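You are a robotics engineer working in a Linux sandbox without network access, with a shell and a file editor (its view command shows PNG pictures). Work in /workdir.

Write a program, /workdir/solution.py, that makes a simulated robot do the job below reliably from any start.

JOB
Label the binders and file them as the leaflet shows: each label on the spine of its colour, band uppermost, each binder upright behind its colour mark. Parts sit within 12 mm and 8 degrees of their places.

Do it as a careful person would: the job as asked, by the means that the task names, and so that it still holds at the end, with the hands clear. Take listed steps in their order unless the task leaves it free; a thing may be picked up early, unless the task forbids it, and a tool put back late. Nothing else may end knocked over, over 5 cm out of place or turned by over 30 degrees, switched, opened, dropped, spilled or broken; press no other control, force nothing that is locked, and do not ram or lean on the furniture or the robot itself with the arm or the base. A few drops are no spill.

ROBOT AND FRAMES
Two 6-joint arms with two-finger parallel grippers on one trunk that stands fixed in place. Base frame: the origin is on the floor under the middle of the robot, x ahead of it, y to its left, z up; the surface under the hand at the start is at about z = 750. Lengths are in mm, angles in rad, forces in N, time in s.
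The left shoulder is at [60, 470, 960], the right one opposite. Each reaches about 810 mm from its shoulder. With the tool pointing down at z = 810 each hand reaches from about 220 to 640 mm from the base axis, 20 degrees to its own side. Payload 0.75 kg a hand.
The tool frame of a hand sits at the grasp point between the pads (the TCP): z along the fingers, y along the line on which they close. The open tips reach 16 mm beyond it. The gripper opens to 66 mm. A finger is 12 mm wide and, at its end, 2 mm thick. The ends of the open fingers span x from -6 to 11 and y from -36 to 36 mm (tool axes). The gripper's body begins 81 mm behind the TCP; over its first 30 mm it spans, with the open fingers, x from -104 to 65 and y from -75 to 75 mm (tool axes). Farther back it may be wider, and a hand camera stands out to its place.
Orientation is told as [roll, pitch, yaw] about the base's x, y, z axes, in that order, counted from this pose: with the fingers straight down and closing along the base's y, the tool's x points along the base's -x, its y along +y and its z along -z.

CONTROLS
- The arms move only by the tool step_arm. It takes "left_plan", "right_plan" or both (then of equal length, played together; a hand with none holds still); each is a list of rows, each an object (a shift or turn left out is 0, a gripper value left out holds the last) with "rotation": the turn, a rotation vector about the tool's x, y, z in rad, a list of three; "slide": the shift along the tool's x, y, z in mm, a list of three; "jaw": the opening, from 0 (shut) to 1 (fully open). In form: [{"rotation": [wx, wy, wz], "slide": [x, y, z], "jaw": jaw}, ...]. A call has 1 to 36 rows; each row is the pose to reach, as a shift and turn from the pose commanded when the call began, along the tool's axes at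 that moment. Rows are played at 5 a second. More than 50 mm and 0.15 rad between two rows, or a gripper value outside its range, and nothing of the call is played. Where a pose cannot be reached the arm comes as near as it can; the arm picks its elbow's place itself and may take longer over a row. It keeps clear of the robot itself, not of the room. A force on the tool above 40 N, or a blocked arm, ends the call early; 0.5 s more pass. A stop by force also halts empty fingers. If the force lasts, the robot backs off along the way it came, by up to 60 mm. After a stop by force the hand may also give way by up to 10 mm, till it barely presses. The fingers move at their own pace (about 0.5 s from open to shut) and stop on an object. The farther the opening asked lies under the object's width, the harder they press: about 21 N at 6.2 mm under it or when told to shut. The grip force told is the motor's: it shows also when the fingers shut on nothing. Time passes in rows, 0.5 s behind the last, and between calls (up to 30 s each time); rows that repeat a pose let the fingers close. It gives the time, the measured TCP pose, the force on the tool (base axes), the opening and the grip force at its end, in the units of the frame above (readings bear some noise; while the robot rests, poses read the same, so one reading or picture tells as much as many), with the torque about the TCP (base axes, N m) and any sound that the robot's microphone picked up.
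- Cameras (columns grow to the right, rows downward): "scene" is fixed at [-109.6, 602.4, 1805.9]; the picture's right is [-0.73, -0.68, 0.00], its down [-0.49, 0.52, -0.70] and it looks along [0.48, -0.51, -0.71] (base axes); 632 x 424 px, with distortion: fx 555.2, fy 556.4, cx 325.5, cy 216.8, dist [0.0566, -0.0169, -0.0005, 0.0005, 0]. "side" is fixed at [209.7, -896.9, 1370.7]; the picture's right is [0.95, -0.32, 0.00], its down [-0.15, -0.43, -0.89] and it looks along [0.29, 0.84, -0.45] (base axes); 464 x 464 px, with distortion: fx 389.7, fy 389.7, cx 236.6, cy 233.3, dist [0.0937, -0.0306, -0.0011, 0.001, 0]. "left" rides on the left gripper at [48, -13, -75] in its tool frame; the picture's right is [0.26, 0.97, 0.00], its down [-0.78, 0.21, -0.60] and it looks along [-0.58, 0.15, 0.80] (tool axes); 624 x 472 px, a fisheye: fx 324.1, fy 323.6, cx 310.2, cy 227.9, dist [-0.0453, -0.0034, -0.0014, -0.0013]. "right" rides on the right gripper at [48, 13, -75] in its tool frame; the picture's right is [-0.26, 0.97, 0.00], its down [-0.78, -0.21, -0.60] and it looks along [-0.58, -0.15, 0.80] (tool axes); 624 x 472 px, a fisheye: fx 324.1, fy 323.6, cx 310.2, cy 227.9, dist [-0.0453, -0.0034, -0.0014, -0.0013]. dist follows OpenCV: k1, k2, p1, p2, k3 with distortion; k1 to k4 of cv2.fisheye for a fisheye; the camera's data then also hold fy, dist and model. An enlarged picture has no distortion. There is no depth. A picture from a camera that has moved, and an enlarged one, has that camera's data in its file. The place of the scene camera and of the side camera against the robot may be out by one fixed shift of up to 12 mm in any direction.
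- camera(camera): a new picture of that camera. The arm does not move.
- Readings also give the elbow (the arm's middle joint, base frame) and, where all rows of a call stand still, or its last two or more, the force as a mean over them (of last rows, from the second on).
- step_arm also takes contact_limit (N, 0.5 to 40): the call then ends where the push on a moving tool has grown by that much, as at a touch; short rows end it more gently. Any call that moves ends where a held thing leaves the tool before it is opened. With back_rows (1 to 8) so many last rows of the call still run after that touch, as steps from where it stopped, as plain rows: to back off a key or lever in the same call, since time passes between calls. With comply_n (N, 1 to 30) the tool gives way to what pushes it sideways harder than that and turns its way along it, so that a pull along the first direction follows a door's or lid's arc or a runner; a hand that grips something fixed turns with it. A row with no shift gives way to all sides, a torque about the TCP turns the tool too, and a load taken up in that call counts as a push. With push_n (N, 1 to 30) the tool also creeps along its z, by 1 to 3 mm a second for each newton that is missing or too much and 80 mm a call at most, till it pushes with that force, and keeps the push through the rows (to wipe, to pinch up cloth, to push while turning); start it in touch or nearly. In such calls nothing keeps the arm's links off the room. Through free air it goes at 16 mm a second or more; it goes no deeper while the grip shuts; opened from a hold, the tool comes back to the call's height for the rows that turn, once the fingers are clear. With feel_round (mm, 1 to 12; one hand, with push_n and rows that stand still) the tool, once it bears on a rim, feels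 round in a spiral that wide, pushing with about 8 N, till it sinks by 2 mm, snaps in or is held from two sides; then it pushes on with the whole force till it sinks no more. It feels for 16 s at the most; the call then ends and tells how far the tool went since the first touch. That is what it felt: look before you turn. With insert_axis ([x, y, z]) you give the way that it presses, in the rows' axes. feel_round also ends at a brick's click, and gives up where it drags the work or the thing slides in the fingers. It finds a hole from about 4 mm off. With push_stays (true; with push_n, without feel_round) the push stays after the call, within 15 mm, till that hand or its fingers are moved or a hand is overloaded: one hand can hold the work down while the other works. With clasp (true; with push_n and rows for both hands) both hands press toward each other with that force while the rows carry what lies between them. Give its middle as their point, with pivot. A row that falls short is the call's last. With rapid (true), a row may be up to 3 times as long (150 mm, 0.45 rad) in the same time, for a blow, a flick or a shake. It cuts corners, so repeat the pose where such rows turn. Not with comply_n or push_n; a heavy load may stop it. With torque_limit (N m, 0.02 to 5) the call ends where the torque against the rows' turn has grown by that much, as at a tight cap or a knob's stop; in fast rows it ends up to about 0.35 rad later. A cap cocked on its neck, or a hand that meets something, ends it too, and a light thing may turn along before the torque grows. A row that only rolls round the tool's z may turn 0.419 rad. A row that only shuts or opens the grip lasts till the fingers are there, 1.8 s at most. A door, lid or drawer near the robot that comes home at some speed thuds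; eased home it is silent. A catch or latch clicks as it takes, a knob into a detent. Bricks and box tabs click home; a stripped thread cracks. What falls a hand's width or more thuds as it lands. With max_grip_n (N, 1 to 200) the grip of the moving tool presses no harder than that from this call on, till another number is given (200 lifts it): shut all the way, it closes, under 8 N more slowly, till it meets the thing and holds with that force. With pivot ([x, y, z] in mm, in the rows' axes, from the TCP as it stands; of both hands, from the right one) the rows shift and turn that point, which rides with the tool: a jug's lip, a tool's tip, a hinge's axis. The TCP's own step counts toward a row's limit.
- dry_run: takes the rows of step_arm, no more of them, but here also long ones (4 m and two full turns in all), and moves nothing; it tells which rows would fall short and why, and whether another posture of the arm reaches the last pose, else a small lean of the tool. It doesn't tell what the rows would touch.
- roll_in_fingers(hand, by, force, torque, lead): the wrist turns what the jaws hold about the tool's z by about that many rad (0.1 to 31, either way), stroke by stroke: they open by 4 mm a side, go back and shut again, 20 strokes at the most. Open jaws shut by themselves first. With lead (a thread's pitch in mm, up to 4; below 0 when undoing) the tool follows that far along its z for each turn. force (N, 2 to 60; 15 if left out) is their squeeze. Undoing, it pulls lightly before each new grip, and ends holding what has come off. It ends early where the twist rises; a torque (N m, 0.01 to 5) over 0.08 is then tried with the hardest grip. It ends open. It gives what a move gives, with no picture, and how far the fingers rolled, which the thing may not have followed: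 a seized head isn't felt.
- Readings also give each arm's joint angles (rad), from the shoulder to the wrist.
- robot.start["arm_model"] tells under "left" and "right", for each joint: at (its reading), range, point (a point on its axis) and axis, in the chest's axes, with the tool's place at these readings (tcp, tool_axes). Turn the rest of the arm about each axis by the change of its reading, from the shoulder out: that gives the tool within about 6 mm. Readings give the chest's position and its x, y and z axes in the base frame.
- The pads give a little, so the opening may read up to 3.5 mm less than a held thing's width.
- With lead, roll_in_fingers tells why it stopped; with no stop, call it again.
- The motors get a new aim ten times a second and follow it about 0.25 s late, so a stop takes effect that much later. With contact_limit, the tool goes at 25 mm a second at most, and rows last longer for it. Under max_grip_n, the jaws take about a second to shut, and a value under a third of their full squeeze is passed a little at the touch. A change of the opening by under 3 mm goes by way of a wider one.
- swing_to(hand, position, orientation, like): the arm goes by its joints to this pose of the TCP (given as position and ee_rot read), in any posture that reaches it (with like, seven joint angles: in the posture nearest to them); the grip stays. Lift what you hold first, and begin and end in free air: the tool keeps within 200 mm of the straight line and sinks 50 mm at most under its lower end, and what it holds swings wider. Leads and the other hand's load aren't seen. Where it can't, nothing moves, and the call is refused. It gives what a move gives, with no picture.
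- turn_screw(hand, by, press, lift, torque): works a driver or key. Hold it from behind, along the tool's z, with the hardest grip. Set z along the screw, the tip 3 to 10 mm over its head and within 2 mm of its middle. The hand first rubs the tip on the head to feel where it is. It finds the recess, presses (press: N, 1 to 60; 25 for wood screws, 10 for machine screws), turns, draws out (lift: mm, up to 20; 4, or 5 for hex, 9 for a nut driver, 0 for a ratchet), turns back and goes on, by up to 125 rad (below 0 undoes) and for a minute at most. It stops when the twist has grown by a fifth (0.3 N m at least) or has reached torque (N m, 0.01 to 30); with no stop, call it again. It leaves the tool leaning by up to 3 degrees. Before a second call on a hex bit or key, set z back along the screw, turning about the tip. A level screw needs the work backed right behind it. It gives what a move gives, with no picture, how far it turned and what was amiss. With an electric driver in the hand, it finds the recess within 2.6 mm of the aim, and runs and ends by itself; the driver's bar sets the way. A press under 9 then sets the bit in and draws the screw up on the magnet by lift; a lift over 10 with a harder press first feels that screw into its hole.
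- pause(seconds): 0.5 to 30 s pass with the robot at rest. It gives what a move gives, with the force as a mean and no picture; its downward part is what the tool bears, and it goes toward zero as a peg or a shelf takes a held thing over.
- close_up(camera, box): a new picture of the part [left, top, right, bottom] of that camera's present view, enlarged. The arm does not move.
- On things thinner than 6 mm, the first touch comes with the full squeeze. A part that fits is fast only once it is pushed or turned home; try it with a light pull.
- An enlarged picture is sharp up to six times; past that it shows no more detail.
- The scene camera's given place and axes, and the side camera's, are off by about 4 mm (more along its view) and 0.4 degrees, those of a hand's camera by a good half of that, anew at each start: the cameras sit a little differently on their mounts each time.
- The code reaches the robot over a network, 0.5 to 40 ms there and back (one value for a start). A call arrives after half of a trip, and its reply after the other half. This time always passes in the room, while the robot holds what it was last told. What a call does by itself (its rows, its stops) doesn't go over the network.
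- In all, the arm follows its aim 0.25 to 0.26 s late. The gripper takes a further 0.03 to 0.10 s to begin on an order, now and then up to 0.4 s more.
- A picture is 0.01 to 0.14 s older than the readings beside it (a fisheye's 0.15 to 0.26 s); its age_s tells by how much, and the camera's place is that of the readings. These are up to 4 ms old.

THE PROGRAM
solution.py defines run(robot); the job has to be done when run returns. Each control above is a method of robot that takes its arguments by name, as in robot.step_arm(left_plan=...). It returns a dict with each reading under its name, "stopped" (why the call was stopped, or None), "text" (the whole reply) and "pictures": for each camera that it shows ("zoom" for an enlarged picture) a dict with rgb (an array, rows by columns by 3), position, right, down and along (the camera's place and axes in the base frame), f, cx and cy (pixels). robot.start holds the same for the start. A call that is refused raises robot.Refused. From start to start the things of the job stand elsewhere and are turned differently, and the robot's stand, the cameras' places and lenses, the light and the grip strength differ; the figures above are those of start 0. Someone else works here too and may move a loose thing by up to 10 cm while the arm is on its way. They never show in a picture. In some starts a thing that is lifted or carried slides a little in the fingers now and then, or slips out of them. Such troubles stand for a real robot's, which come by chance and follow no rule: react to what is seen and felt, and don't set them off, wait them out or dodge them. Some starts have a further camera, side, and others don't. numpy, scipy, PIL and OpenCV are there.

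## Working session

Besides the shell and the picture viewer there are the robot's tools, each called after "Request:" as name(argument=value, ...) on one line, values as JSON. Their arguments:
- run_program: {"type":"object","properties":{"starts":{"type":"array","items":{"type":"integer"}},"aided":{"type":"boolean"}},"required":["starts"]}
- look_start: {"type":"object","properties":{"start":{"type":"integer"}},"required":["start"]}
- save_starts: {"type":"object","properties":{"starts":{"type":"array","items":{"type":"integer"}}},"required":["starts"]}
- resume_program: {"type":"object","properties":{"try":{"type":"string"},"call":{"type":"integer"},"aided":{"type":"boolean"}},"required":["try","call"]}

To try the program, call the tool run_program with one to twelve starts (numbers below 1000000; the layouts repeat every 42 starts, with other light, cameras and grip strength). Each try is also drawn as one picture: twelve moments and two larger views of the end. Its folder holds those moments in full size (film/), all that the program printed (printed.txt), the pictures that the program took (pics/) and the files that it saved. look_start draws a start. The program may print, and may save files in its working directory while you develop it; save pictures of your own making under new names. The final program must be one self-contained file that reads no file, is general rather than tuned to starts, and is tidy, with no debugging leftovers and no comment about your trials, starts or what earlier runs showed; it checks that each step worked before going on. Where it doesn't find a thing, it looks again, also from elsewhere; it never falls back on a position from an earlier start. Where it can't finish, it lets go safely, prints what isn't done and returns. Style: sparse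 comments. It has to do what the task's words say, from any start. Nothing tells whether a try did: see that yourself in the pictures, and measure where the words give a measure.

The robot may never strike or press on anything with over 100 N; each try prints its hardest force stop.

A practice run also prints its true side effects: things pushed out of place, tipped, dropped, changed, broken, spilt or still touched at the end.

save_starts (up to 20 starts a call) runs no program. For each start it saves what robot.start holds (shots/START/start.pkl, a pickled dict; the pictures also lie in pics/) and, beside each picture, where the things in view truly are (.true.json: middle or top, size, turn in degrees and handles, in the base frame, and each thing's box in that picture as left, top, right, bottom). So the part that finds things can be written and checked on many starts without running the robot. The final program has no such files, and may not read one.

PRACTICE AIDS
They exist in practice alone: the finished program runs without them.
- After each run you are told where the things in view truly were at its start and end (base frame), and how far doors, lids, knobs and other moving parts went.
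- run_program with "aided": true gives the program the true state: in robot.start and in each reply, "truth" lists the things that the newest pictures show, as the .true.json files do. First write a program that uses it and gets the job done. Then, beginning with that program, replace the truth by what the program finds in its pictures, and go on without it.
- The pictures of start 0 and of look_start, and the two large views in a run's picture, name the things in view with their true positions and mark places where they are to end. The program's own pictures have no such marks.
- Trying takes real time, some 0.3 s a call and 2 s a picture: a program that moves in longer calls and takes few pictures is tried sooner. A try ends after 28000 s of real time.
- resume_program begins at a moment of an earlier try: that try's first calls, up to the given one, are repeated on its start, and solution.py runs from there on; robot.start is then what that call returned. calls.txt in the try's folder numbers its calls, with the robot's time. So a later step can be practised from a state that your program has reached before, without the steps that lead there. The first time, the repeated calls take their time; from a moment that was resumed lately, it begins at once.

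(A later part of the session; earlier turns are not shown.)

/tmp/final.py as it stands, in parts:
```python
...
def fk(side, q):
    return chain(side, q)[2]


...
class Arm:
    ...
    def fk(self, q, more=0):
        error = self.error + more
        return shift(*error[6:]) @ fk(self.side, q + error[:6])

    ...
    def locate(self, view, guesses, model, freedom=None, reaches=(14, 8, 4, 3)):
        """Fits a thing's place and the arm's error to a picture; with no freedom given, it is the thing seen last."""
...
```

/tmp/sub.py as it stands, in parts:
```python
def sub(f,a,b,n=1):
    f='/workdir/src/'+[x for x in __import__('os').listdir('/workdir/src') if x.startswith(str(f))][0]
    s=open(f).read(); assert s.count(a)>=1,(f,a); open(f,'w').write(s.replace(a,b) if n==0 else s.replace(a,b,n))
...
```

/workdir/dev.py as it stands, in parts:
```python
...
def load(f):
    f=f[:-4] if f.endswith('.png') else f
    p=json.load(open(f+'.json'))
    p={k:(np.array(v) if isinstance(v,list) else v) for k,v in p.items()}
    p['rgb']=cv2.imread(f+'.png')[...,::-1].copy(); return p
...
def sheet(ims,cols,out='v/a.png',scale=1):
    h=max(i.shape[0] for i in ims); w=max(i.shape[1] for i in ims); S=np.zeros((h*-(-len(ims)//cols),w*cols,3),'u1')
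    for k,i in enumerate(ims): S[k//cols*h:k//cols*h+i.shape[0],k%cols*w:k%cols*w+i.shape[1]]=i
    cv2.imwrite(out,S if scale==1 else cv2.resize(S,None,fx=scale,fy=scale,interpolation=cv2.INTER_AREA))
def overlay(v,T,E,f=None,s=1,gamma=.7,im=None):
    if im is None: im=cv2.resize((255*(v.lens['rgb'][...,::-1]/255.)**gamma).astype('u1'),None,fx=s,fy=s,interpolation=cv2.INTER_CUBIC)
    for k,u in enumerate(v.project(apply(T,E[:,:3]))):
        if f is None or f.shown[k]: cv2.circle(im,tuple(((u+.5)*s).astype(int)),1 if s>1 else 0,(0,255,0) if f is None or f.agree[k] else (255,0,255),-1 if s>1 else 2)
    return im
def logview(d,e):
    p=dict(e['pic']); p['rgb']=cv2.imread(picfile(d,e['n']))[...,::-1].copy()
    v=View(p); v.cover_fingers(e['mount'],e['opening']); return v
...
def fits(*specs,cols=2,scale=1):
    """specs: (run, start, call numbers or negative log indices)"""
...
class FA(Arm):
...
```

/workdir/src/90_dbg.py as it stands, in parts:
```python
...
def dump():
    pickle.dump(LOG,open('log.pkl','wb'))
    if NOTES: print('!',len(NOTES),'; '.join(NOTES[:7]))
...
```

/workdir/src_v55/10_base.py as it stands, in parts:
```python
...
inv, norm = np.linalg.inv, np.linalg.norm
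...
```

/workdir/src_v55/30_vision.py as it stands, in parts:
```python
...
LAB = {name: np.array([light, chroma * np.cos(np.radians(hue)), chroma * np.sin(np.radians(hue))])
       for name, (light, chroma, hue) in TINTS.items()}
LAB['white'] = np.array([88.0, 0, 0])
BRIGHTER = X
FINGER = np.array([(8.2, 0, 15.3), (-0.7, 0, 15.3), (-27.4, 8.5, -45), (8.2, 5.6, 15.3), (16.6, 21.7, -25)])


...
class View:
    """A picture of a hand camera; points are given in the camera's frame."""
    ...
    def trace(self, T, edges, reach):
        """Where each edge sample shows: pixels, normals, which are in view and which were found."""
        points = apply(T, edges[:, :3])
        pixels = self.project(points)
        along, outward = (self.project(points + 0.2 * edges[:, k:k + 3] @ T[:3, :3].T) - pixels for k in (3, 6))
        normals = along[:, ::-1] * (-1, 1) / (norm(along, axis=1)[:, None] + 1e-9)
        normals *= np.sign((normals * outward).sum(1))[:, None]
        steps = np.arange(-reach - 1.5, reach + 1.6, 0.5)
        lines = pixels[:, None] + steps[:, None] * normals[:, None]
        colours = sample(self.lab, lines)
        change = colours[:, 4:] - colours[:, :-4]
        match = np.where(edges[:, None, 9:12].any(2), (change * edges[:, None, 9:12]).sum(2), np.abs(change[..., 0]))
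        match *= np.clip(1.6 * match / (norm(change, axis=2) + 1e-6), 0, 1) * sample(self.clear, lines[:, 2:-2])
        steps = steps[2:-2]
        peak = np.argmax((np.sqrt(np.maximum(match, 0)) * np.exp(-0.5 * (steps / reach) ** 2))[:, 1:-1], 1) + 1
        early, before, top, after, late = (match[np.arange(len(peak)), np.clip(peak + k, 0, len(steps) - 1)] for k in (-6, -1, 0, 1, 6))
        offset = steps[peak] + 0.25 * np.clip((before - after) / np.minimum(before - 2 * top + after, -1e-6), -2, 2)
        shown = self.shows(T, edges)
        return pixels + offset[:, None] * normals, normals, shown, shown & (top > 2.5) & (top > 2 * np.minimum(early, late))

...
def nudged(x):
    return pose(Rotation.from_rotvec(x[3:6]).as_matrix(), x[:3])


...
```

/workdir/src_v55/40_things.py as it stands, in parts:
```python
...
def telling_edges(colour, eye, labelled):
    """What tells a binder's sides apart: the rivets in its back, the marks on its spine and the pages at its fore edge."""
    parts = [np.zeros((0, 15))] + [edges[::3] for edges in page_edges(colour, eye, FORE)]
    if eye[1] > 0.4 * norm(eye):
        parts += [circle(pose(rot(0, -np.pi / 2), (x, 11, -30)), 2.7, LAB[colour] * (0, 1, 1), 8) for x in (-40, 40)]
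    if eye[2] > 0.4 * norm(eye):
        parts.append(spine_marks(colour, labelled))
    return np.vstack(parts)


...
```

```bash
cd /workdir; cat dev.py | head -120; cat lg.sh; ls runs | tail -12; cat src/90_dbg.py
```

```text
import json,glob,os,sys
for _f in sorted(glob.glob('/workdir/src/[1-9][05]_*.py')): exec(compile(open(_f).read(),_f,'exec'))
def project0(p,P):
    d=np.atleast_2d(P)-p['position']; x,y,z=d@p['right'],d@p['down'],d@p['along']
    if p.get('model')=='fisheye':
        r=np.hypot(x,y)+1e-9; t=np.arctan2(r,z); k=p['dist']; g=t*(1+k[0]*t**2+k[1]*t**4+k[2]*t**6+k[3]*t**8)/r; u,v=x*g,y*g
    else:
        u,v=x/z,y/z
        if 'dist' in p:
            k=p['dist']; r2=u*u+v*v; g=1+k[0]*r2+k[1]*r2**2+k[4]*r2**3
            u,v=u*g+2*k[2]*u*v+k[3]*(r2+2*u*u),v*g+k[2]*(r2+2*v*v)+2*k[3]*u*v
    return np.c_[p['f']*u+p['cx'],p.get('fy',p['f'])*v+p['cy']]
def load(f):
    f=f[:-4] if f.endswith('.png') else f
    p=json.load(open(f+'.json'))
    p={k:(np.array(v) if isinstance(v,list) else v) for k,v in p.items()}
    p['rgb']=cv2.imread(f+'.png')[...,::-1].copy(); return p
def rectify(p,T,xr,yr,s,grid=10,gamma=1):
    A,B=np.meshgrid(np.arange(xr[0],xr[1],1/s),np.arange(yr[1],yr[0],-1/s))
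    P=np.c_[A.ravel(),B.ravel(),0*A.ravel()]@T[:3,:3].T+T[:3,3]
    u=project0(p,P).astype('f4').reshape(*A.shape,2)
    im=cv2.remap(p['rgb'],u[...,0],u[...,1],cv2.INTER_CUBIC)[...,::-1]
    im=(255*(im/255.)**gamma).astype('u1').copy()
    if grid:
      for x in range(int(np.ceil(xr[0]/grid)*grid),xr[1],grid):
        c=int(round((x-xr[0])*s)); im[::6,c]=(255,255,0); cv2.putText(im,str(x),(c+1,im.shape[0]-4),0,.33,(255,255,255),1)
      for y in range(int(np.ceil(yr[0]/grid)*grid),yr[1],grid):
        c=min(int(round((yr[1]-y)*s)),im.shape[0]-1); im[c,::6]=(255,255,0); cv2.putText(im,str(y),(1,c-1),0,.33,(255,255,255),1)
    return im
def truths(s):
    T={}
    for f in glob.glob(f'/workdir/shots/{s}/pics/*.true.json'):
        for t in json.load(open(f))['things']: T[t['name']]=t
    return T
def sheet(ims,cols,out='v/a.png',scale=1):
    h=max(i.shape[0] for i in ims); w=max(i.shape[1] for i in ims); S=np.zeros((h*-(-len(ims)//cols),w*cols,3),'u1')
    for k,i in enumerate(ims): S[k//cols*h:k//cols*h+i.shape[0],k%cols*w:k%cols*w+i.shape[1]]=i
    cv2.imwrite(out,S if scale==1 else cv2.resize(S,None,fx=scale,fy=scale,interpolation=cv2.INTER_AREA))
def overlay(v,T,E,f=None,s=1,gamma=.7,im=None):
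    if im is None: im=cv2.resize((255*(v.lens['rgb'][...,::-1]/255.)**gamma).astype('u1'),None,fx=s,fy=s,interpolation=cv2.INTER_CUBIC)
    for k,u in enumerate(v.project(apply(T,E[:,:3]))):
        if f is None or f.shown[k]: cv2.circle(im,tuple(((u+.5)*s).astype(int)),1 if s>1 else 0,(0,255,0) if f is None or f.agree[k] else (255,0,255),-1 if s>1 else 2)
    return im
def logview(d,e):
    p=dict(e['pic']); p['rgb']=cv2.imread(picfile(d,e['n']))[...,::-1].copy()
    v=View(p); v.cover_fingers(e['mount'],e['opening']); return v
def trueplace(t,n):
    if 'holder' in n: return flat(*t['centre'][:2],750,np.radians(t['yaw']))
    return flat(*t['centre'][:2],BLOCK_TOP if 'block' in n else t['foot_top_z'][1],np.radians(t['yaw']+90))

def picfile(d,n):
    calls=[int(l.split()[0]) for l in open(d+'/calls.txt') if l.split()[-1:]==['camera']]
    fs=[f for f in sorted(glob.glob(d+'/pics/*.png'),key=lambda f:int(os.path.basename(f).split('_')[0])) if '/000_' not in f]
    return fs[calls.index(n)-len(calls)]
def fitview(d,e,s=1):
    v=logview(d,e)
    class F: shown=e['shown']; agree=e['agree']
    x=e['x'] if len(e['x'])==15 else np.zeros(15)
    T=shift(*(e['error']+x[:9])[6:])@fk(e['side'],e['q']+(e['error']+x[:9])[:6])
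    im=overlay(v,inv(T@e['mount'])@e['place'],e['edges'],F,s)
    cv2.putText(im,f"{d.split('start')[1]} #{e['n']} "+' '.join(str(t) for t in e['tag'][:5]),(5,15),0,.5,(255,255,255),1); return im
def fits(*specs,cols=2,scale=1):
    """specs: (run, start, call numbers or negative log indices)"""
    ims=[]
    for r,s,*ns in specs:
        d=glob.glob(f'/workdir/runs/{r:03d}_start{s}*')[0] if not os.path.exists(f'/workdir/runs/{r:03d}_start{s}') else f'/workdir/runs/{r:03d}_start{s}'
        L=pickle.load(open(d+'/log.pkl','rb'))
        for n in ns:
            es=[L[n]] if n<0 else [e for e in L if e['n']==n][:1]
            ims+= [fitview(d,e) for e in es] or [cv2.imread(picfile(d,n))]
    sheet(ims,cols,scale=scale)
class FA(Arm):
    def __init__(s,e):
        s.side=e['side']; s.q=e['q']; s.error=e['error']; s.doubt=e['doubt']; s.mount=e['mount']; s.opening=e['opening']; s.load=e['load']; s.label=None
d=$(ls -d /workdir/runs/$1* | tail -1); grep -v -e '^  home' -e '^   votes' -e '^held [tl]' -e '^at ' -e '^  look' -e '^block' $d/dbg.txt | sed 's/np.float64//g' | cut -c1-${2:-150}
054_start54
054_start70
055_start54
055_start56
055_start57
055_start65
055_start80
056_start54
056_start59
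056_start60
056_start61
056_start63
import pickle, time
np.set_printoptions(precision=1, suppress=True, linewidth=170)
def truth(r): return {t['name']:t for t in r.get('truth',[])}
def show(A,tag='',goal=None):
    r,h=A.reply,A.side
    extra=[l for l in r['text'].split('\n') if not l.startswith(('t:','left_','right_','chest','left joints','right joints','stopped'))]
    e='' if goal is None else f"e {A.pose[:3,3]-goal[:3,3]} {np.degrees(apart(A.pose,goal)[1]):.1f}"
    DBG(tag,h[0],r['t'],A.pose[:3,3],e,'F',A.force,'o',A.opening,r[h+'_finger_force'],(r['stopped'] or '')[:90],extra or '')
OUT=open('dbg.txt','w') if __name__!='__main__' and 'workdir' not in __import__('os').getcwd()[-8:] else None; LOG=[]; TRUE={}; VERBOSE=True
def DBG(*a,view=None,fit=None,arm=None,name=None):
    extra=''
    if view is not None:
        LOG.append(dict(tag=a,pic={k:v for k,v in view.lens.items() if k!='rgb'},n=getattr(view,'n',None),side=arm.side,q=arm.q,error=arm.error.copy(),doubt=arm.doubt.copy(),opening=arm.opening,mount=arm.mount,load=arm.load,place=fit.place,x=fit.x,edges=fit.edges.astype('f4'),shown=fit.shown,agree=fit.agree,true=dict(TRUE),name=name))
        t=TRUE.get(name)
        if t: extra=f"| err {fit.place[:2,3]-t['centre'][:2]} {np.degrees(wrap(yaw_of(fit.place)-np.radians(t['yaw']+(0 if 'holder' in name else 90)))):.1f}"
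        extra+=f" #{view.n}"
    print(*a,extra,file=OUT,flush=True)
class Spy:
    def __init__(s,robot): s.r=robot; s.start=robot.start; s.Refused=robot.Refused; s.n=0; s.drop=None; TRUE.update(truth(robot.start))
    def __getattr__(s,k):
        def call(**kw):
            s.n+=1
            if k=='step_arm' and s.drop and s.drop(kw):
                side=[p for p in kw if p.endswith('_plan')][0]; rows=kw[side]; cut=int(s.at*(len(rows)-1)); s.drop=None
                rows=[dict(r) for r in rows[:cut+2]]
                for r in rows[cut:]: r['jaw']=0.55
                s.r.step_arm(**{side:rows}); s.n+=1
                r=s.r.step_arm(**{side:[{'jaw':0}]*3}); r['stopped']='the held thing left the tool'; DBG('DROPPED',s.n); return r
            r=getattr(s.r,k)(**kw)
            if k=='camera':
                TRUE.update(truth(r))
                for p in r['pictures'].values(): p['n']=s.n
            return r
        return call
View.n=property(lambda v:v.lens.get('n'))
def tell(*names):
    DBG('   true',*[(n,TRUE[n]['centre'],TRUE[n]['yaw'],TRUE[n]['tilt']) for n in names if n in TRUE])
NOTES=[]
def dump():
    pickle.dump(LOG,open('log.pkl','wb'))
    if NOTES: print('!',len(NOTES),'; '.join(NOTES[:7]))
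def snapshot(S,name):
    import copy
    st={k:v for k,v in S.__dict__.items() if k not in('robot','arms','left','right','seen_by','last_move') and not callable(v)}
    st['arms']={k:{a:b for a,b in A.__dict__.items() if a not in('robot','reply')} for k,A in S.arms.items()}
    st['seen_by']={k:A.side for k,A in S.seen_by.items()}; st['n']=S.robot.n
    pickle.dump(st,open(name,'wb'))
def note(S,e):
    import traceback
    where='>'.join(f.name for f in traceback.extract_tb(e.__traceback__)[1:])
    DBG('!!!!!',e,where,'call',S.robot.n); NOTES.append(f'{S.robot.n} {str(e)[4:40]}')
    if not isinstance(e,Trouble): DBG(traceback.format_exc()); NOTES.append('BUG '+repr(e))
    for A in S.arms.values(): show(A,'   at')
    S.trouble=(type(e).__name__,{k:(v.side if k=='arm' else v) for k,v in e.__dict__.items()})
    snapshot(S,f'state{S.robot.n}.pkl'); del S.trouble
```

```bash
cd /workdir; sed -n 150,310p src/50_plan.py
```

```text
    view = arm.blank_view(arm.opening)
    counts = np.array([(view.shows(inv(camera), edges) & ~hidden(camera[:3, 3], edges[:, :3], blockers)).sum()
                       for camera in T @ arm.mount])
    to_near, from_here = ((np.abs(q - end) * (1.5, 1, 0.7, 1, 1, 0.6)).max(1) for end in (q[0], arm.q))
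    score = np.minimum(counts / 65, 1) - 0.45 * to_near - 0.25 * from_here
    for place in avoid:
        score += np.minimum(norm(T[:, :3, 3] - place[:3, 3], axis=1), 120) / 120
    return T[np.argmax(score)]


TIP = shift(-3.7, 0, -15.3)


def lifted(T, height):
    return shift(z=height) @ T


def backed(T, distance):
    return T @ shift(z=-distance)


def spine_grip(lean):
    return grasp((0, 0, -23), lean) @ TIP


LABEL_GRIPS = [(0.3 * abs(lean - 0.3) + 0.35 * flip, grasp((-19, 0, -4.5), lean, flip) @ TIP)
               for lean in np.radians([2, 8, 15, 22, 30, 37]) for flip in (False, True)]
LOOSE_GRIPS = [(abs(lean), grasp((-8, 0, 0), lean, flip) @ TIP) for lean in (0, 0.15, -0.15, 0.3, -0.3) for flip in (False, True)]


def tipping_sense(binder, rim):
    return 2 - (rim - upper_rim(binder)) % 4


def tipped(binder, rim=TOP):
    """Poses of a standing binder that is tipped about a lower corner to bring this rim up, and then lifted."""
    upper, sense = upper_rim(binder), tipping_sense(binder, rim)
    corner = RIMS[upper] @ shift(-sense * DEPTHS[rim] / 2, 0, -DEPTHS[upper])
    way = [binder @ corner @ pose(rot(1, -sense * angle)) @ inv(corner) for angle in np.radians([12, 24, 36, 48])]
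    return np.array(way + [lifted(way[-1], 35)])


def righted(binder, rim):
    """Poses of a leaning binder that is swung up about its foot until it hangs with this rim uppermost."""
    foot = binder @ RIMS[rim] @ shift(z=-DEPTHS[rim])
    turn, about = Rotation.align_vectors([Z], [foot[:3, 2]])[0].as_rotvec(), shift(*foot[:3, 3])
    return np.array([lifted(about @ pose(Rotation.from_rotvec(turn * share).as_matrix()) @ inv(about) @ binder, 45 * share ** 2)
                     for share in (0.25, 0.5, 0.75, 1)])


LYING_FIRST, LYING_STEPS, LYING_COUNTS = np.array([164, -700, -np.pi]), np.array([14, 28, np.pi / 12]), (38, 51, 24)


def shoved(binder, spots, moves, stiffness):
    """Poses of a lying binder as each of many points on it is moved over the table; stiffness (mm) is how little it turns."""
    T, way = np.tile(binder, (len(spots), 1, 1)), []
    for share in np.arange(6) / 6:
        spot = spots + share * moves
        out = (spot - (T @ MIDDLE)[:, :3, 3]) * (1, 1, 0)
        R = rot(2, np.cross(out, moves / 6)[:, 2] / (stiffness ** 2 + (out * out).sum(1)))
        T = T.copy()
        T[:, :3, 3] -= spot
        T[:, :3] = R @ T[:, :3]
        T[:, :3, 3] += spot + moves / 6
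        way.append(T)
    return np.stack(way, 1)


def random_strokes(binder, n):
    """Fingertip strokes that press on a lying binder's cover or push at its side: start, move and whether they press."""
    random = np.random.default_rng(0)
    presses, rims = random.random(n) < 0.4, (binder @ np.array(RIMS))[random.integers(0, 4, n)]
    along = (norm(rims[:, :3, 3] - (binder @ MIDDLE)[:3, 3], axis=1) < 100) * 27 + 70
    at_side = rims[:, :3, 3] + rims[:, :3, 0] * (along * random.uniform(-1, 1, n))[:, None]
    on_cover = apply(binder @ MIDDLE, random.uniform(-1, 1, (n, 3)) * (90, 0, 64) + 11 * np.sign(binder[2, 1]) * Y)
    spots = np.where(presses[:, None], on_cover, at_side)
    headings = np.arctan2(-rims[:, 1, 2], -rims[:, 0, 2]) + random.uniform(-1, 1, n) * np.where(presses, np.pi, 0.5)
    moves = rot(2, headings)[:, 0] * (1, -1, 0) * random.uniform(15, np.where(presses, 220, 150))[:, None]
    low = spots[:, 2] < apply(binder, BINDER_CORNERS)[:, 2].min() + np.where(presses, 50, 25)
    return spots[low], moves[low], presses[low]


def clasping(binder, end, lean, spin, off, squeeze=0):
    """Pose of the open hand with the end of its lower pad this far off one end of a flat binder, near the spine."""
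    outward = end * binder[:3, 0]
    R = rot(2, np.arctan2(outward[1], outward[0])) @ rot(1, lean) @ rot(2, spin) @ DOWN
    lower = -np.sign(R[2, 1])
    return pose(R, apply(binder, (111 * end, 0, -20)) + outward * off - 3 * Z) @ TIP @ shift(y=(-33 - squeeze) * lower)


def hoisted(binder, T, height):
    """Where a clasping hand is once the binder hangs over its own middle."""
    return shift(*(height - 11) * Z - 64 * binder[:3, 2]) @ T


ENTRIES = ([(-98, 92), (-80, 48)], [(-84, 142), (-60, 87), (-40, 50)], [(-14, 209), (-14, 127), (-14, 52)])


def entry_poses(holder, colour, entry):
    return [holder @ shift(0, y, z) @ slot_place(colour) for y, z in entry + [(3, 48), (3, 17), (1, 8), (0, -1)]]


def rim_grips(rim, alongs, leans, depth=lambda lean: 23 * np.cos(lean) + 1):
    """Grips on a rim of a binder that keep the hand's body off it."""
    grips = [RIMS[rim] @ grasp((along, 0, -depth(lean)), lean, flip) @ TIP
             for along in alongs for lean in np.radians(leans) for flip in (False, True)]
    return [G for G in grips if gaps(apply(G, HAND_BALLS[:, :3]), HAND_BALLS[:, 3], [binder_box(np.eye(4))]) > 6]


FLANKS = np.linspace([(8.2, 5.6, 15.3), (-0.7, 5.6, 15.3)], [(21, 30, -45), (-31, 30, -53)], 40).reshape(-1, 3)


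def bulge(G):
    """How far the fingers' flanks stand out from a binder's middle plane, where its neighbour would be."""
    x, _, z = apply(G, FLANKS * (1, 0, 1)).T
    return 11 + FLANKS[(x < 113) & (np.abs(z + 84) < 86), 1].max()


def finger_gap(T, opening, boxes):
    return gaps(apply(T, np.vstack([(FLANKS + (0, opening / 2, 0)) * (1, side, 1) for side in (1, -1)])), 0, boxes).min()


def best_of(options):
    """Of (room, cost, ...) tuples, the cheapest one among those with room enough."""
    return max(options, key=lambda option: min(option[0], 0.7) - option[1])


def chosen(option, purpose, least=-0.15):
    if option[0] < least:
        raise Trouble(f'there is no room to {purpose}')
    return option[2:]


def by_cost(costs, things):
    return ((costs[k], things[k]) for k in np.argsort(costs, kind='stable'))


def first_good(options):
    """As best_of, for options that come cheapest first."""
    best = next(options, (-1, 0))
    for option in options:
        if min(best[0], 0.7) - best[1] >= 0.7 - option[1]:
            break
        best = best_of([best, option])
    return best


def binder_room(T, boxes):
    return gaps(apply(T, BINDER_BALLS[:, :3]), BINDER_BALLS[:, 3], boxes[1:]).min() / 25


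TIPPING_GRIPS = {(rim, sense): rim_grips(rim, [-45 * sense], sense * np.array([20, 35, 50]), lambda lean: 28)
                 for rim in range(4) for sense in (1, -1)}
LIFTING_GRIPS = [rim_grips(rim, [0, -22, 22, -45, 45], range(-60, 61, 15)) for rim in range(4)]
FILING_GRIPS = [G for G in LIFTING_GRIPS[TOP] if bulge(G) < 33]
WALL_GRIPS = {side: [flat(111 * side, 12, 50, np.pi / 2) @ grasp((0, 0, 0), lean, flip) @ TIP
                     for lean in (0.6, 0.8, 1.0) for flip in (False, True)] for side in (1, -1)}
```

```bash
cd /workdir; grep -n -e '=====' -e '!!!!!' runs/056_start63/dbg.txt | cut -c1-200; awk '/===== green/{f=1} f{print; n++} n>75{exit}' runs/056_start63/dbg.txt | sed 's/np.float64//g' | cut -c1-190
```

```text
26:===== orange 
85:===== purple 
133:===== green 
158:!!!!! the green binder is not where it was step>lay_label call 338 
203:!!!!! the green binder is not where it was step>stand_upright>carry>grip_binder call 405 
230:!!!!! the green binder is not where it was step>stand_upright>carry>grip_binder call 423 
244:!!!!! the green binder is not where it was step>stand_upright>carry>grip_binder call 434 
268:!!!!! the green binder is not where it was step>stand_upright>carry>grip_binder call 449 
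271:===== yellow 
324:===== blue 
358:!!!!! the blue binder slipped out of the fingers step>file>slide>follow>send>heed>check_hold call 665 
388:===== red 
436:===== orange 
437:===== purple 
438:===== green 
453:!!!!! the right arm was stopped step>restand>shove>slide>follow>send call 839 
695:!!!!! the green binder is not where it was step>restand>raise_binder call 1154 
746:!!!!! the green binder is not where it was step>bring>carry>grip_binder call 1205 
760:!!!!! the green binder is not where it was step>restand>carry>grip_binder call 1218 
797:!!!!! the right arm finds no free way step>file>home_in>go>route>route>route call 1277 
804:===== yellow 
805:===== blue 
806:===== red 
===== green 
drag 0.7166839571241462 [ 460.6 -425.6] [ 528.7 -433.3] 1.0 
holder 4 106 107 0.8 0 | err [-1.9  1.5] 0.2 #291
holder 10 105 105 0.78 0 | err [-2.   1.4] 0.1 #291
holder 21 46 49 0.27 1 | err [-19.6  42.6] 1.1 #291
holder 9 71 71 0.5 0 | err [-36.3 -16.9] 1.7 #291
  home 4.1 0.5 
dragged r 394.4 [ 419.8 -472.9  813.9] e [-5.5  0.9  0.6] 0.9 F [-13.8   3.4   2.5] o 3.0 32.7   
holder 10 276 442 0.83 0 | err [-0.7  0.6] 0.2 #303
holder 21 276 443 0.83 0 | err [-0.8  1.1] 0.3 #303
holder 9 218 273 0.43 0 | err [-33.7 -14.5] 0.3 #303
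   true ('binder holder', [523.0, -431.0, 845.0], 25.0, 0) 
station 0.7785228234863911 [280. -60.] -95.0 
binder green 4 84 0.97 0 26 1 | err [-3.5  2.5] -0.4 #306
  home 5.8 0.9 
at binder l 411.0 [446.1 314.1 919.2] e [-0.5  0.1  0.4] 0.5 F [ 0.4 -0.7  3.8] o 36.3 0.1   
down l 422.9 [283.3 -61.2 946.1] e [ 3.2 -2.8 35.4] 2.9 F [ 2.7 -0.9 32. ] o 21.5 33.6   
binder green 4 87 0.55 0 25 0 | err [-10.3 -36.5] -0.2 #323
   true ('green spine label', [567.0, -179.0, 810.0], -67.0, 0) ('green binder', [292.0, -24.0, 834.0], 175.0, 90) 
block 4 177 0.9 1 | err [-3.7  2.2] -0.4 #327
  home 5.8 1.2 
at label r 441.2 [ 546.1 -184.6  822.6] e [0.2 0.1 1. ] 0.1 F [-8.9 -6.3 -0.2] o 29.6 0.0   
held label 39 1.0 [ 5.1 -0.3 -1.2] [-0.  -2.7 -0.2] #338 
binder green 10 36 0.78 0 0 0 | err [ -6.6 -36.8] 0.1 #338
binder green 21 29 0.49 0 10 0 | err [ -9.  -72.6] -0.6 #338
!!!!! the green binder is not where it was step>lay_label call 338 
   at l 430.6 [ 334.9  429.7 1157.3]  F [ 5.1 -0.6  3.9] o 44.4 0.0   
   at r 450.6 [264.1 -79.6 963.2]  F [1.4 2.1 3.3] o 17.4 8.2   
held label 40 1.0 [ 0.1 -0.  -0.2] [-0.  -0.1 -0. ] #341 
block 4 141 0.93 0 | err [-2.7  3. ] -0.5 #341
  home 1.8 0.6 
binder green 21 57 0.65 7 45 1 | err [ 66.7 118.4] 54.6 #348
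   search -6.0 -6.0 -6.0 -6.0 -6.0 -6.0 -6.0 -6.0 
anyhow green 134 0.5 0 [281.4 -15.7 867.3] [-24.3   2.2  97. ]  #348
anyhow green 136 0.51 0 [281.7 -11.7 871.6] [-27.8   2.2  96. ]  #348
anyhow green 132 0.49 0 [281.9  -7.8 870.4] [-28.7   2.1  95.8]  #348
anyhow green 133 0.52 1 [281.8  -9.7 869.6] [26.3 -2.4 96.5]  #348
binder green 21 24 0.18 3 21 0 | err [80.1 50.8] 122.3 #351
   search -131.0 -131.0 -131.0 -131.0 -131.0 -131.0 -130.0 -130.0 
anyhow green 245 0.83 0 [290.9 -21.4 833.9] [ -0.  -0. 100.]  #351
   votes [ 46. -20.   2. -16.] 
anyhow green 202 0.94 0 [289.4 -22.5 834.1] [ -0.   0. 100.]  #354
   votes [ 98. -48.   0. -16.] 
found green [289.4 -22.5 834. ] [ -0.  -0. 100.] [ 98. -48.   0. -16.] 
   true ('green binder', [292.0, -24.0, 834.0], 175.0, 90) 
block 4 153 0.8 0 | err [-3.9  3.1] -0.3 #357
  home 4.0 0.7 
at label r 488.6 [ 546.1 -184.   820.1] e [ 0.2 -0.1 -1.4] 0.2 F [ 8.7  4.7 -2.2] o 30.0 0.1   
held label 43 0.96 [-1.  -1.3 -1.6] [-0.2 -2.7  0.1] #366 
binder green 4 42 1.0 0 10 0 | err [-3.1  1.4] 0.2 #366
  home 5.5 3.0 
over spine r 501.6 [287.7 -44.7 940.6] e [-0.1  0.1 -0.2] 0.4 F [2.9 5.  2.3] o 17.4 7.5   
binder green 4 93 1.0 0 36 0 | err [-3.3  1. ] 0.2 #376
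label green 56 1.0 [-2.9  0.3] 0.0  #376
pressed r 511.6 [288.8 -62.3 935.8] e [3.1 0.7 2.5] 1.3 F [ 1.6  0.5 16.9] o 0.0 16.3   
pressed r 517.1 [288.9 -38.9 935.8] e [1.4 2.3 2.5] 1.0 F [ 1.4  2.9 15.4] o 0.0 16.4   
pressed r 522.9 [285.2 -84.  935.8] e [1.4 1.  2.5] 1.2 F [ 1.   0.8 16.1] o 0.0 16.8   
binder green 4 94 1.0 0 36 0 | err [-3.4  1.5] 0.4 #396
label green 56 1.0 [-2.6  0.2] -0.1  #396
   true ('green spine label', [290.0, -61.0, 918.0], 175.0, 0) ('green binder', [293.0, -25.0, 834.0], 175.0, 90) 
stand [ 370. -152.  972.] 120.0 
binder green 4 47 0.39 0 40 4 | err [-3.4 -1.4] 2.8 #399
binder green 10 83 0.69 0 51 1 | err [-9.7 -1.2] 5.1 #399
  home 6.2 5.7 
binder green 4 51 0.44 0 42 1 | err [-9.2 -0.4] 4.1 #402
binder green 10 70 0.62 0 44 0 | err [-4.6 -0.1] 1.9 #402
  home 2.1 3.5 
binder green 4 61 0.5 0 48 0 | err [-5.  -0.9] 2.5 #405
binder green 10 67 0.54 0 48 0 | err [-8. -1.] 4.0 #405
binder green 21 33 0.2 10 16 0 | err [  -5.9 -107. ] 7.3 #405
!!!!! the green binder is not where it was step>stand_upright>carry>grip_binder call 405 
   at l 430.6 [ 334.9  429.7 1157.3]  F [ 5.1 -0.6  3.9] o 44.4 0.0   
   at r 536.8 [ 263.1 -180.1  902. ]  F [ 5.2  1.2 -4.9] o 40.3 0.1   
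binder green 21 62 0.61 11 48 0 | err [ 70.4 142.4] 59.2 #408
   search -5.0 -5.0 -5.0 -5.0 -5.0 -5.0 -5.0 -5.0 
anyhow green 151 0.57 0 [282.7 -17.8 859.4] [18.8 -1.9 98.2]  #408
```

```bash
cd /workdir; sed -n 300,326p runs/056_start63/calls.txt | cut -c1-220; ls runs/056_start63; ls runs/056_start63/film | head -20; grep -h '^down l\|^down r' runs/05[456]*/dbg.txt | awk '{print $0}' | sed 's/.* e //' | awk '{gsub(/[][]/,""); print $3}' | sort -n | tr '\n' ' '
```

```text
300 396.9 s step_arm
301 400.8 s step_arm
302 401.9 s pause
303 401.9 s camera
304 405.6 s step_arm
305 406.7 s pause
306 406.7 s camera
307 407.5 s step_arm
308 408.2 s step_arm
309 408.9 s step_arm
310 410.0 s step_arm
311 411.0 s step_arm
312 411.7 s step_arm
313 414.4 s step_arm
314 419.2 s step_arm
315 419.9 s step_arm
316 420.6 s step_arm
317 421.4 s step_arm
318 422.9 s step_arm
319 424.0 s step_arm
320 424.9 s step_arm
321 426.1 s step_arm
322 427.1 s pause
323 427.1 s camera
324 430.6 s step_arm
325 435.9 s step_arm
326 436.9 s pause
calls.txt
dbg.txt
film
film.png
log.pkl
pics
printed.txt
solution.py
state1154.pkl
state1205.pkl
state1218.pkl
state1277.pkl
state338.pkl
state405.pkl
state423.pkl
state434.pkl
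state449.pkl
state665.pkl
state839.pkl
00_0s.png
01_45s.png
02_106s.png
03_167s.png
04_270s.png
05_423s.png
06_659s.png
07_814s.png
08_1001s.png
09_1253s.png
10_1637s.png
11_2022s.png
-3.6 -2.9 -2.6 -2.6 -2. -1.2 -1.1 -0.9 -0.9 -0.9 -0.9 -0.8 -0.7 -0.7 -0.6 -0.5 -0.5 -0.4 -0.4 -0.4 -0.3 -0.3 -0.3 -0.3 -0.2 -0.2 -0.2 -0.2 -0.1 -0.1 -0.1 -0. -0. -0. 0. 0. 0. 0.1 0.1 0.2 0.2 0.2 0.2 0.2 0.3 0.3 0.3 0.3 0.3 0.3 0.3 0.4 0.4 0.4 0.4 0.5 0.5 0.5 0.6 0.6 0.7 0.7 0.7 0.7 0.8 0.8 0.8 0.9 0.9 0.9 0.9 0.9 0.9 1. 1. 1.1 1.1 1.1 1.2 1.2 1.2 1.2 1.2 1.3 1.3 1.3 1.3 1.3 1.3 1.4 1.5 1.5 1.5 1.5 1.5 1.5 1.5 1.6 1.6 1.6 1.6 1.6 1.7 1.7 1.7 1.7 1.7 1.7 1.7 1.7 1.7 1.8 1.8 1.8 1.8 1.9 1.9 1.9 1.9 2. 2. 2. 2. 2. 2.1 2.1 2.1 2.1 2.1 2.1 2.1 2.1 2.1 2.2 2.2 2.2 2.2 2.2 2.2 2.2 2.2 2.2 2.3 2.3 2.3 2.3 2.3 2.3 2.3 2.4 2.4 2.4 2.5 2.5 2.5 2.5 2.6 2.6 2.6 2.6 2.6 2.7 2.7 2.7 2.7 2.7 2.7 2.7 2.7 2.8 2.8 2.8 2.8 2.8 2.8 2.9 2.9 2.9 2.9 2.9 2.9 2.9 2.9 2.9 2.9 2.9 3. 3. 3.1 3.1 3.1 3.1 3.1 3.2 3.2 3.2 3.2 3.2 3.3 3.3 3.4 3.4 3.4 3.4 3.5 3.6 3.7 3.7 3.7 3.7 3.7 3.8 3.8 3.8 3.8 3.8 3.8 3.8 3.9 3.9 3.9 4.1 4.1 4.2 4.3 4.4 4.4 4.4 4.5 4.8 4.8 4.8 4.9 5. 5. 5.1 5.2 5.3 5.3 5.4 5.4 5.5 5.5 5.6 5.7 5.9 6.5 6.7 7.2 7.3 7.6 7.7 8. 9.1 9.4 12. 13.2 14.2 14.4 22.2 35.4 
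```

```bash
cd /workdir; python3 -c "
exec(open('dev.py').read())
fits((56,63,306,323,338,399,402,405),cols=3,scale=1)"
```

```text
(no output)
```

View /workdir/v/a.png

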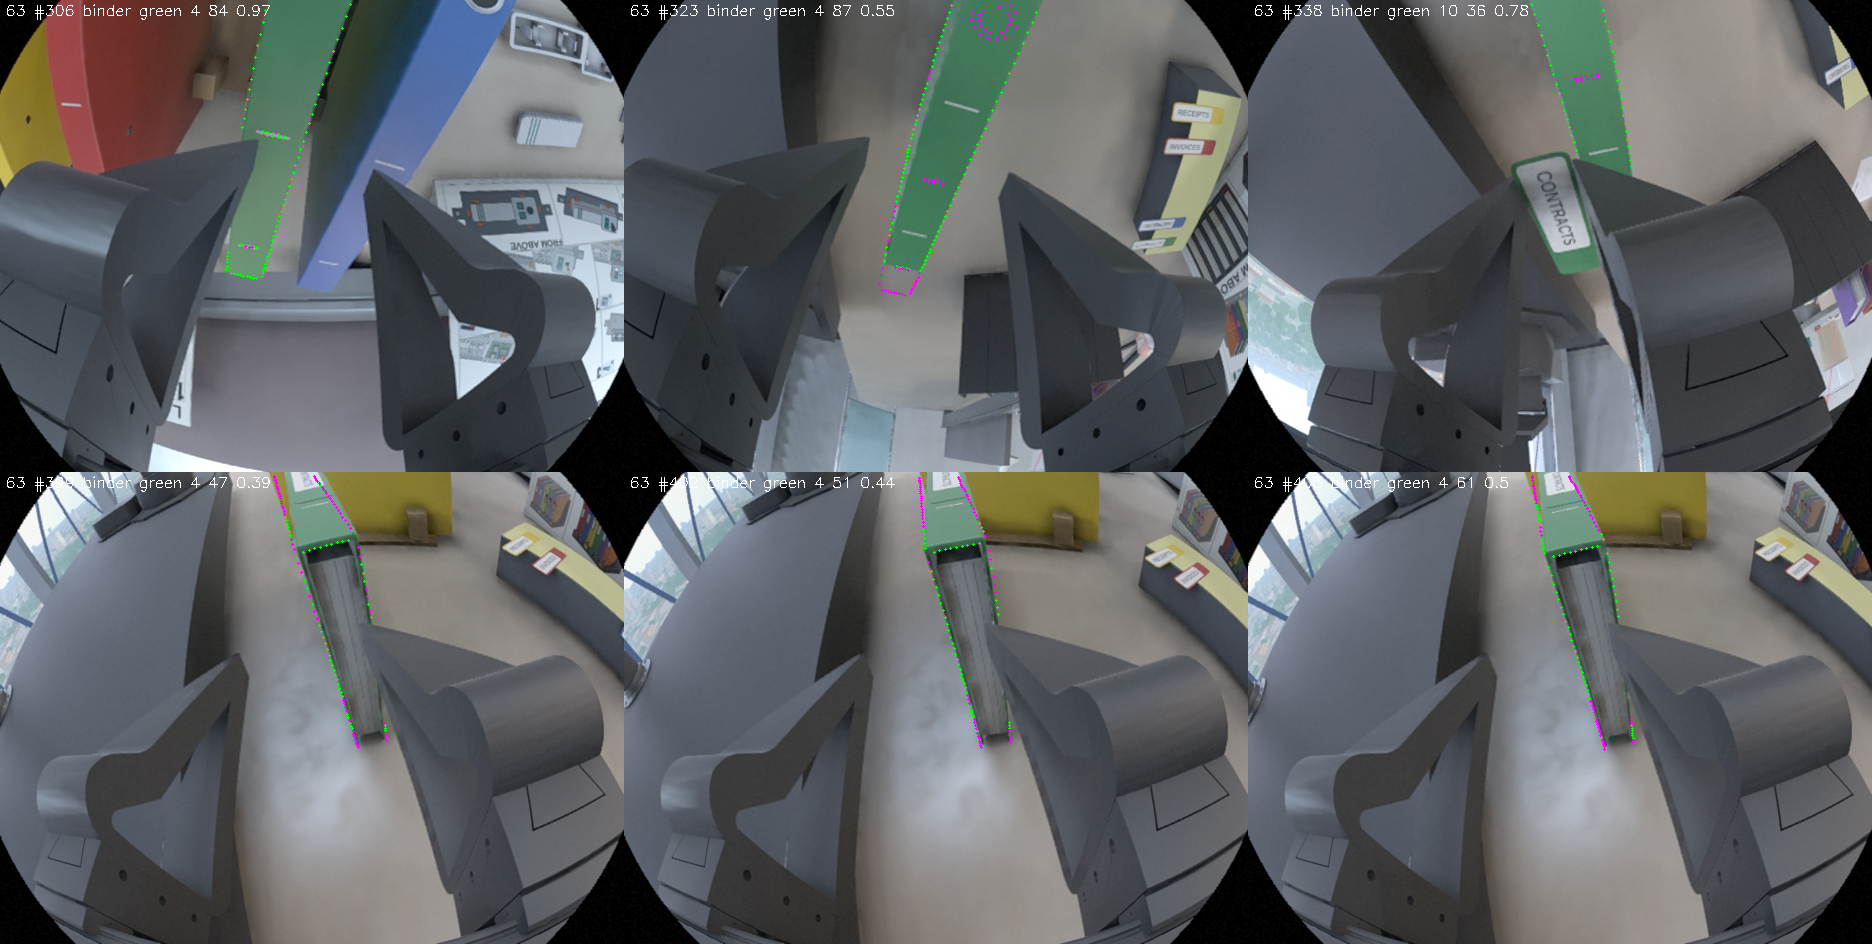

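```bash
cd /workdir; cp -r src src_v56; python3 - <<'E'
exec(open('/tmp/sub.py').read())
sub(30,"""        match *= np.clip(1.6""","""        fading = (edges[:, 9] == 0) & edges[:, 10:12].any(1)
        hues = (colours[fading] @ (0, 1, 1j)) * -(edges[fading, None, 9:12] @ (0, 1, -1j))
        strength = np.maximum(hues.real - HUE_CONE * np.abs(hues.imag), 0)
        match[fading] = strength[:, :-4] - strength[:, 4:]
        match *= np.clip(1.6""")
sub(30,"BRIGHTER = X\n","BRIGHTER = X\nHUE_CONE = 0.8\n")
sub(40,"(x, 11, -30)), 2.7, LAB[colour] * (0, 1, 1), 8)","(x, 11, -30)), -2.7, -LAB[colour] * (0, 1, 1), 8)")
E
cat > /tmp/reg.py <<'E'
import sys,os; os.chdir('/workdir')
exec(open('dev.py').read())
old={}
exec(open('src_v56/10_base.py').read(),old); exec(open('src_v56/30_vision.py').read(),old)
new_trace=View.trace; old_trace=old['View'].trace
out=[]
for d in sys.argv[1:]:
    L=pickle.load(open(d+'/log.pkl','rb')); seen=set()
    for e in L:
        k=e['tag'][0]
        if k not in('binder','upright') or e['n'] in seen or e['tag'][2]>10: continue
        if len(seen)>60: break
        seen.add(e['n']); v=logview(d,e); A=FA(e); T=e['place']@inv(nudged(e['x'][9:])); db=e['tag'][2]
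        res=[]
        for tr,cone in ((old_trace,0),(new_trace,0.5),(new_trace,0.8),(new_trace,1.2)):
            View.trace=tr; HUE_CONE=cone
            f=A.locate(v,[T],lambda T,eye:(e['edges'].astype(float),()),(db,db,0.7,0.03 if k=='binder' else .004,0.004,db/250))
            res.append((f.count,f.share,f.place))
        out.append((d,e['n'],k,e['tag'][1],res))
pickle.dump(out,open(f'/tmp/reg_{os.path.basename(sys.argv[1])}.pkl','wb'))
E
nproc; rm -f /tmp/reg_*.pkl; export OMP_NUM_THREADS=1; time (ls -d runs/056_* runs/055_* runs/054_start5[013] | xargs -P 4 -n 1 python3 /tmp/reg.py)
cat > /tmp/reg2.py <<'E'
import pickle,glob,numpy as np
R=[r for f in glob.glob('/tmp/reg_*.pkl') for r in pickle.load(open(f,'rb'))]
for k in ('binder','upright'):
  for c in 'red blue yellow green purple orange'.split():
    S=np.array([[x[1] for x in r[4]] for r in R if r[2]==k and r[3]==c])
    D=np.array([[np.linalg.norm((x[2]-r[4][0][2])[:3,3]) for x in r[4]] for r in R if r[2]==k and r[3]==c])
    print(k,c,len(S),S.mean(0).round(3),np.percentile(S,10,axis=0).round(2),np.percentile(D,90,axis=0).round(2))
for r in R:
    s=[x[1] for x in r[4]]
    if abs(s[2]-s[0])>0.14: print(r[0][5:],r[1:4],np.round(s,2))
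E
python3 /tmp/reg2.py
```

```text
2
binder red 78 [0.915 0.897 0.894 0.877] [0.77 0.72 0.71 0.69] [0.   0.3  0.54 0.67]
binder blue 84 [0.899 0.894 0.891 0.89 ] [0.65 0.64 0.64 0.65] [0.   0.17 0.28 0.44]
binder yellow 80 [0.926 0.922 0.921 0.921] [0.74 0.74 0.74 0.74] [0.   0.19 0.26 0.28]
binder green 93 [0.838 0.849 0.854 0.845] [0.57 0.6  0.6  0.61] [0.   0.4  0.52 0.71]
binder purple 78 [0.877 0.871 0.871 0.883] [0.64 0.62 0.64 0.65] [0.   0.13 0.17 0.24]
binder orange 81 [0.922 0.911 0.908 0.891] [0.77 0.68 0.67 0.67] [0.   0.23 0.35 0.51]
upright red 26 [0.888 0.894 0.89  0.888] [0.79 0.79 0.79 0.78] [0.   0.33 0.41 0.53]
upright blue 27 [0.865 0.867 0.869 0.873] [0.75 0.76 0.76 0.77] [0.   0.3  0.5  0.41]
upright yellow 26 [0.893 0.895 0.896 0.897] [0.8 0.8 0.8 0.8] [0.   0.12 0.16 0.22]
upright green 29 [0.802 0.808 0.809 0.811] [0.51 0.54 0.56 0.58] [0.   0.37 0.48 0.62]
upright purple 26 [0.888 0.889 0.891 0.894] [0.77 0.77 0.77 0.77] [0.   0.3  0.33 0.4 ]
upright orange 27 [0.881 0.881 0.881 0.881] [0.74 0.75 0.75 0.75] [0.   0.22 0.23 0.3 ]
055_start57 (115, 'binder', 'red') [0.93 0.79 0.77 0.76]
056_start63 (214, 'binder', 'purple') [0.65 0.46 0.46 1.  ]
056_start63 (399, 'binder', 'green') [0.39 0.85 0.87 0.88]
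056_start63 (402, 'binder', 'green') [0.44 0.65 0.67 0.61]
056_start63 (405, 'binder', 'green') [0.5  0.82 0.82 0.82]
056_start63 (417, 'binder', 'green') [0.31 0.69 0.88 0.9 ]
056_start63 (446, 'binder', 'green') [0.52 0.68 0.88 0.9 ]
056_start60 (375, 'binder', 'green') [0.76 0.63 0.54 0.47]
056_start60 (696, 'binder', 'red') [0.89 0.76 0.74 0.73]
056_start60 (739, 'binder', 'red') [0.94 0.83 0.75 0.62]
054_start53 (73, 'binder', 'orange') [1.   0.69 0.69 0.71]
054_start53 (298, 'binder', 'green') [0.48 0.68 0.68 0.68]
054_start53 (653, 'binder', 'red') [1.   0.71 0.71 0.72]
054_start53 (671, 'binder', 'red') [1.   1.   0.71 0.71]
055_start80 (211, 'binder', 'purple') [0.75 0.6  0.6  0.98]
056_start59 (180, 'binder', 'blue') [0.96 0.56 0.57 0.56]
056_start59 (208, 'binder', 'blue') [1.   1.   0.65 0.66]
056_start59 (469, 'binder', 'green') [0.97 0.46 0.46 0.46]
055_start65 (53, 'binder', 'orange') [0.91 0.53 0.53 0.53]
055_start65 (66, 'binder', 'orange') [0.4  0.67 0.67 0.63]
055_start65 (649, 'binder', 'red') [0.42 0.52 0.68 0.67]
055_start65 (657, 'binder', 'red') [1.   0.46 0.63 0.63]
056_start61 (548, 'binder', 'purple') [0.96 0.61 0.61 0.61]
055_start56 (554, 'binder', 'blue') [1.   0.64 0.63 0.63]
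055_start54 (338, 'binder', 'green') [0.54 0.53 0.76 0.76]
055_start54 (361, 'binder', 'green') [1.   0.64 0.64 0.64]
055_start54 (626, 'binder', 'blue') [0.65 1.   1.   1.  ]
054_start51 (213, 'binder', 'purple') [1.   1.   0.65 0.65]
054_start51 (627, 'binder', 'blue') [1.   1.   0.64 0.64]
056_start54 (715, 'binder', 'red') [0.78 0.87 0.92 0.88]
real	0m52.994s
user	1m34.392s
sys	0m1.703s
```

```bash
cd /workdir; cat > /tmp/cmp.py <<'E'
import sys,os; os.chdir('/workdir')
exec(open('dev.py').read())
ims=[]
for d,n in eval(sys.argv[1]):
    d='runs/'+d; e=[e for e in pickle.load(open(d+'/log.pkl','rb')) if e['n']==n][0]
    v=logview(d,e); A=FA(e); T=e['place']@inv(nudged(e['x'][9:])); db=e['tag'][2]
    f=A.locate(v,[T],lambda T,eye:(e['edges'].astype(float),()),(db,db,0.7,0.03,0.004,db/250))
    print(d,n,f.count,f.share,(inv(e['place'])@f.place)[:3,3],f.x[9:12],e['x'][9:12])
    ims.append(overlay(v,inv(A.fk(A.q,f.x[:9])@A.mount)@f.place,f.edges,f)[:330,120:500])
sheet(ims,4,scale=1.2)
E
python3 /tmp/cmp.py "[('056_start59',469),('055_start54',361),('056_start61',548),('056_start59',180),('055_start65',53),('054_start53',73),('056_start60',375),('056_start60',739)]"
```

```text
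runs/056_start59 469 43 0.4574468085106383 [-0.2  0.   0. ] [0.4 0.2 0. ] [ 0.6  0.2 -0. ]
runs/055_start54 361 59 0.6413043478260869 [-0.   0.7 -0. ] [ 0.2  0.9 -0. ] [0.2 0.2 0. ]
runs/056_start61 548 77 0.6111111111111112 [-0.   0.1  0. ] [-0.3 -0.3 -0. ] [-0.2 -0.4 -0. ]
runs/056_start59 180 69 0.5655737704918032 [-0.1 -0.2 -0. ] [ 0.1 -0.6  0. ] [ 0.2 -0.4  0. ]
runs/055_start65 53 67 0.5317460317460317 [-0.  0.  0.] [-0.6 -0.6  0.1] [-0.5 -0.7  0.1]
runs/054_start53 73 111 0.69375 [-0.3 -0.3 -0. ] [-5.5 -0.2 -0. ] [-5.2  0.1  0. ]
runs/056_start60 375 60 0.5405405405405406 [-0.2  0.1 -0. ] [-0.5 -0.3  0. ] [-0.2 -0.4  0. ]
runs/056_start60 739 80 0.7547169811320755 [-0.4  0.3 -0.1] [-1.1 -0.6 -0. ] [-0.6 -0.9  0. ]
```

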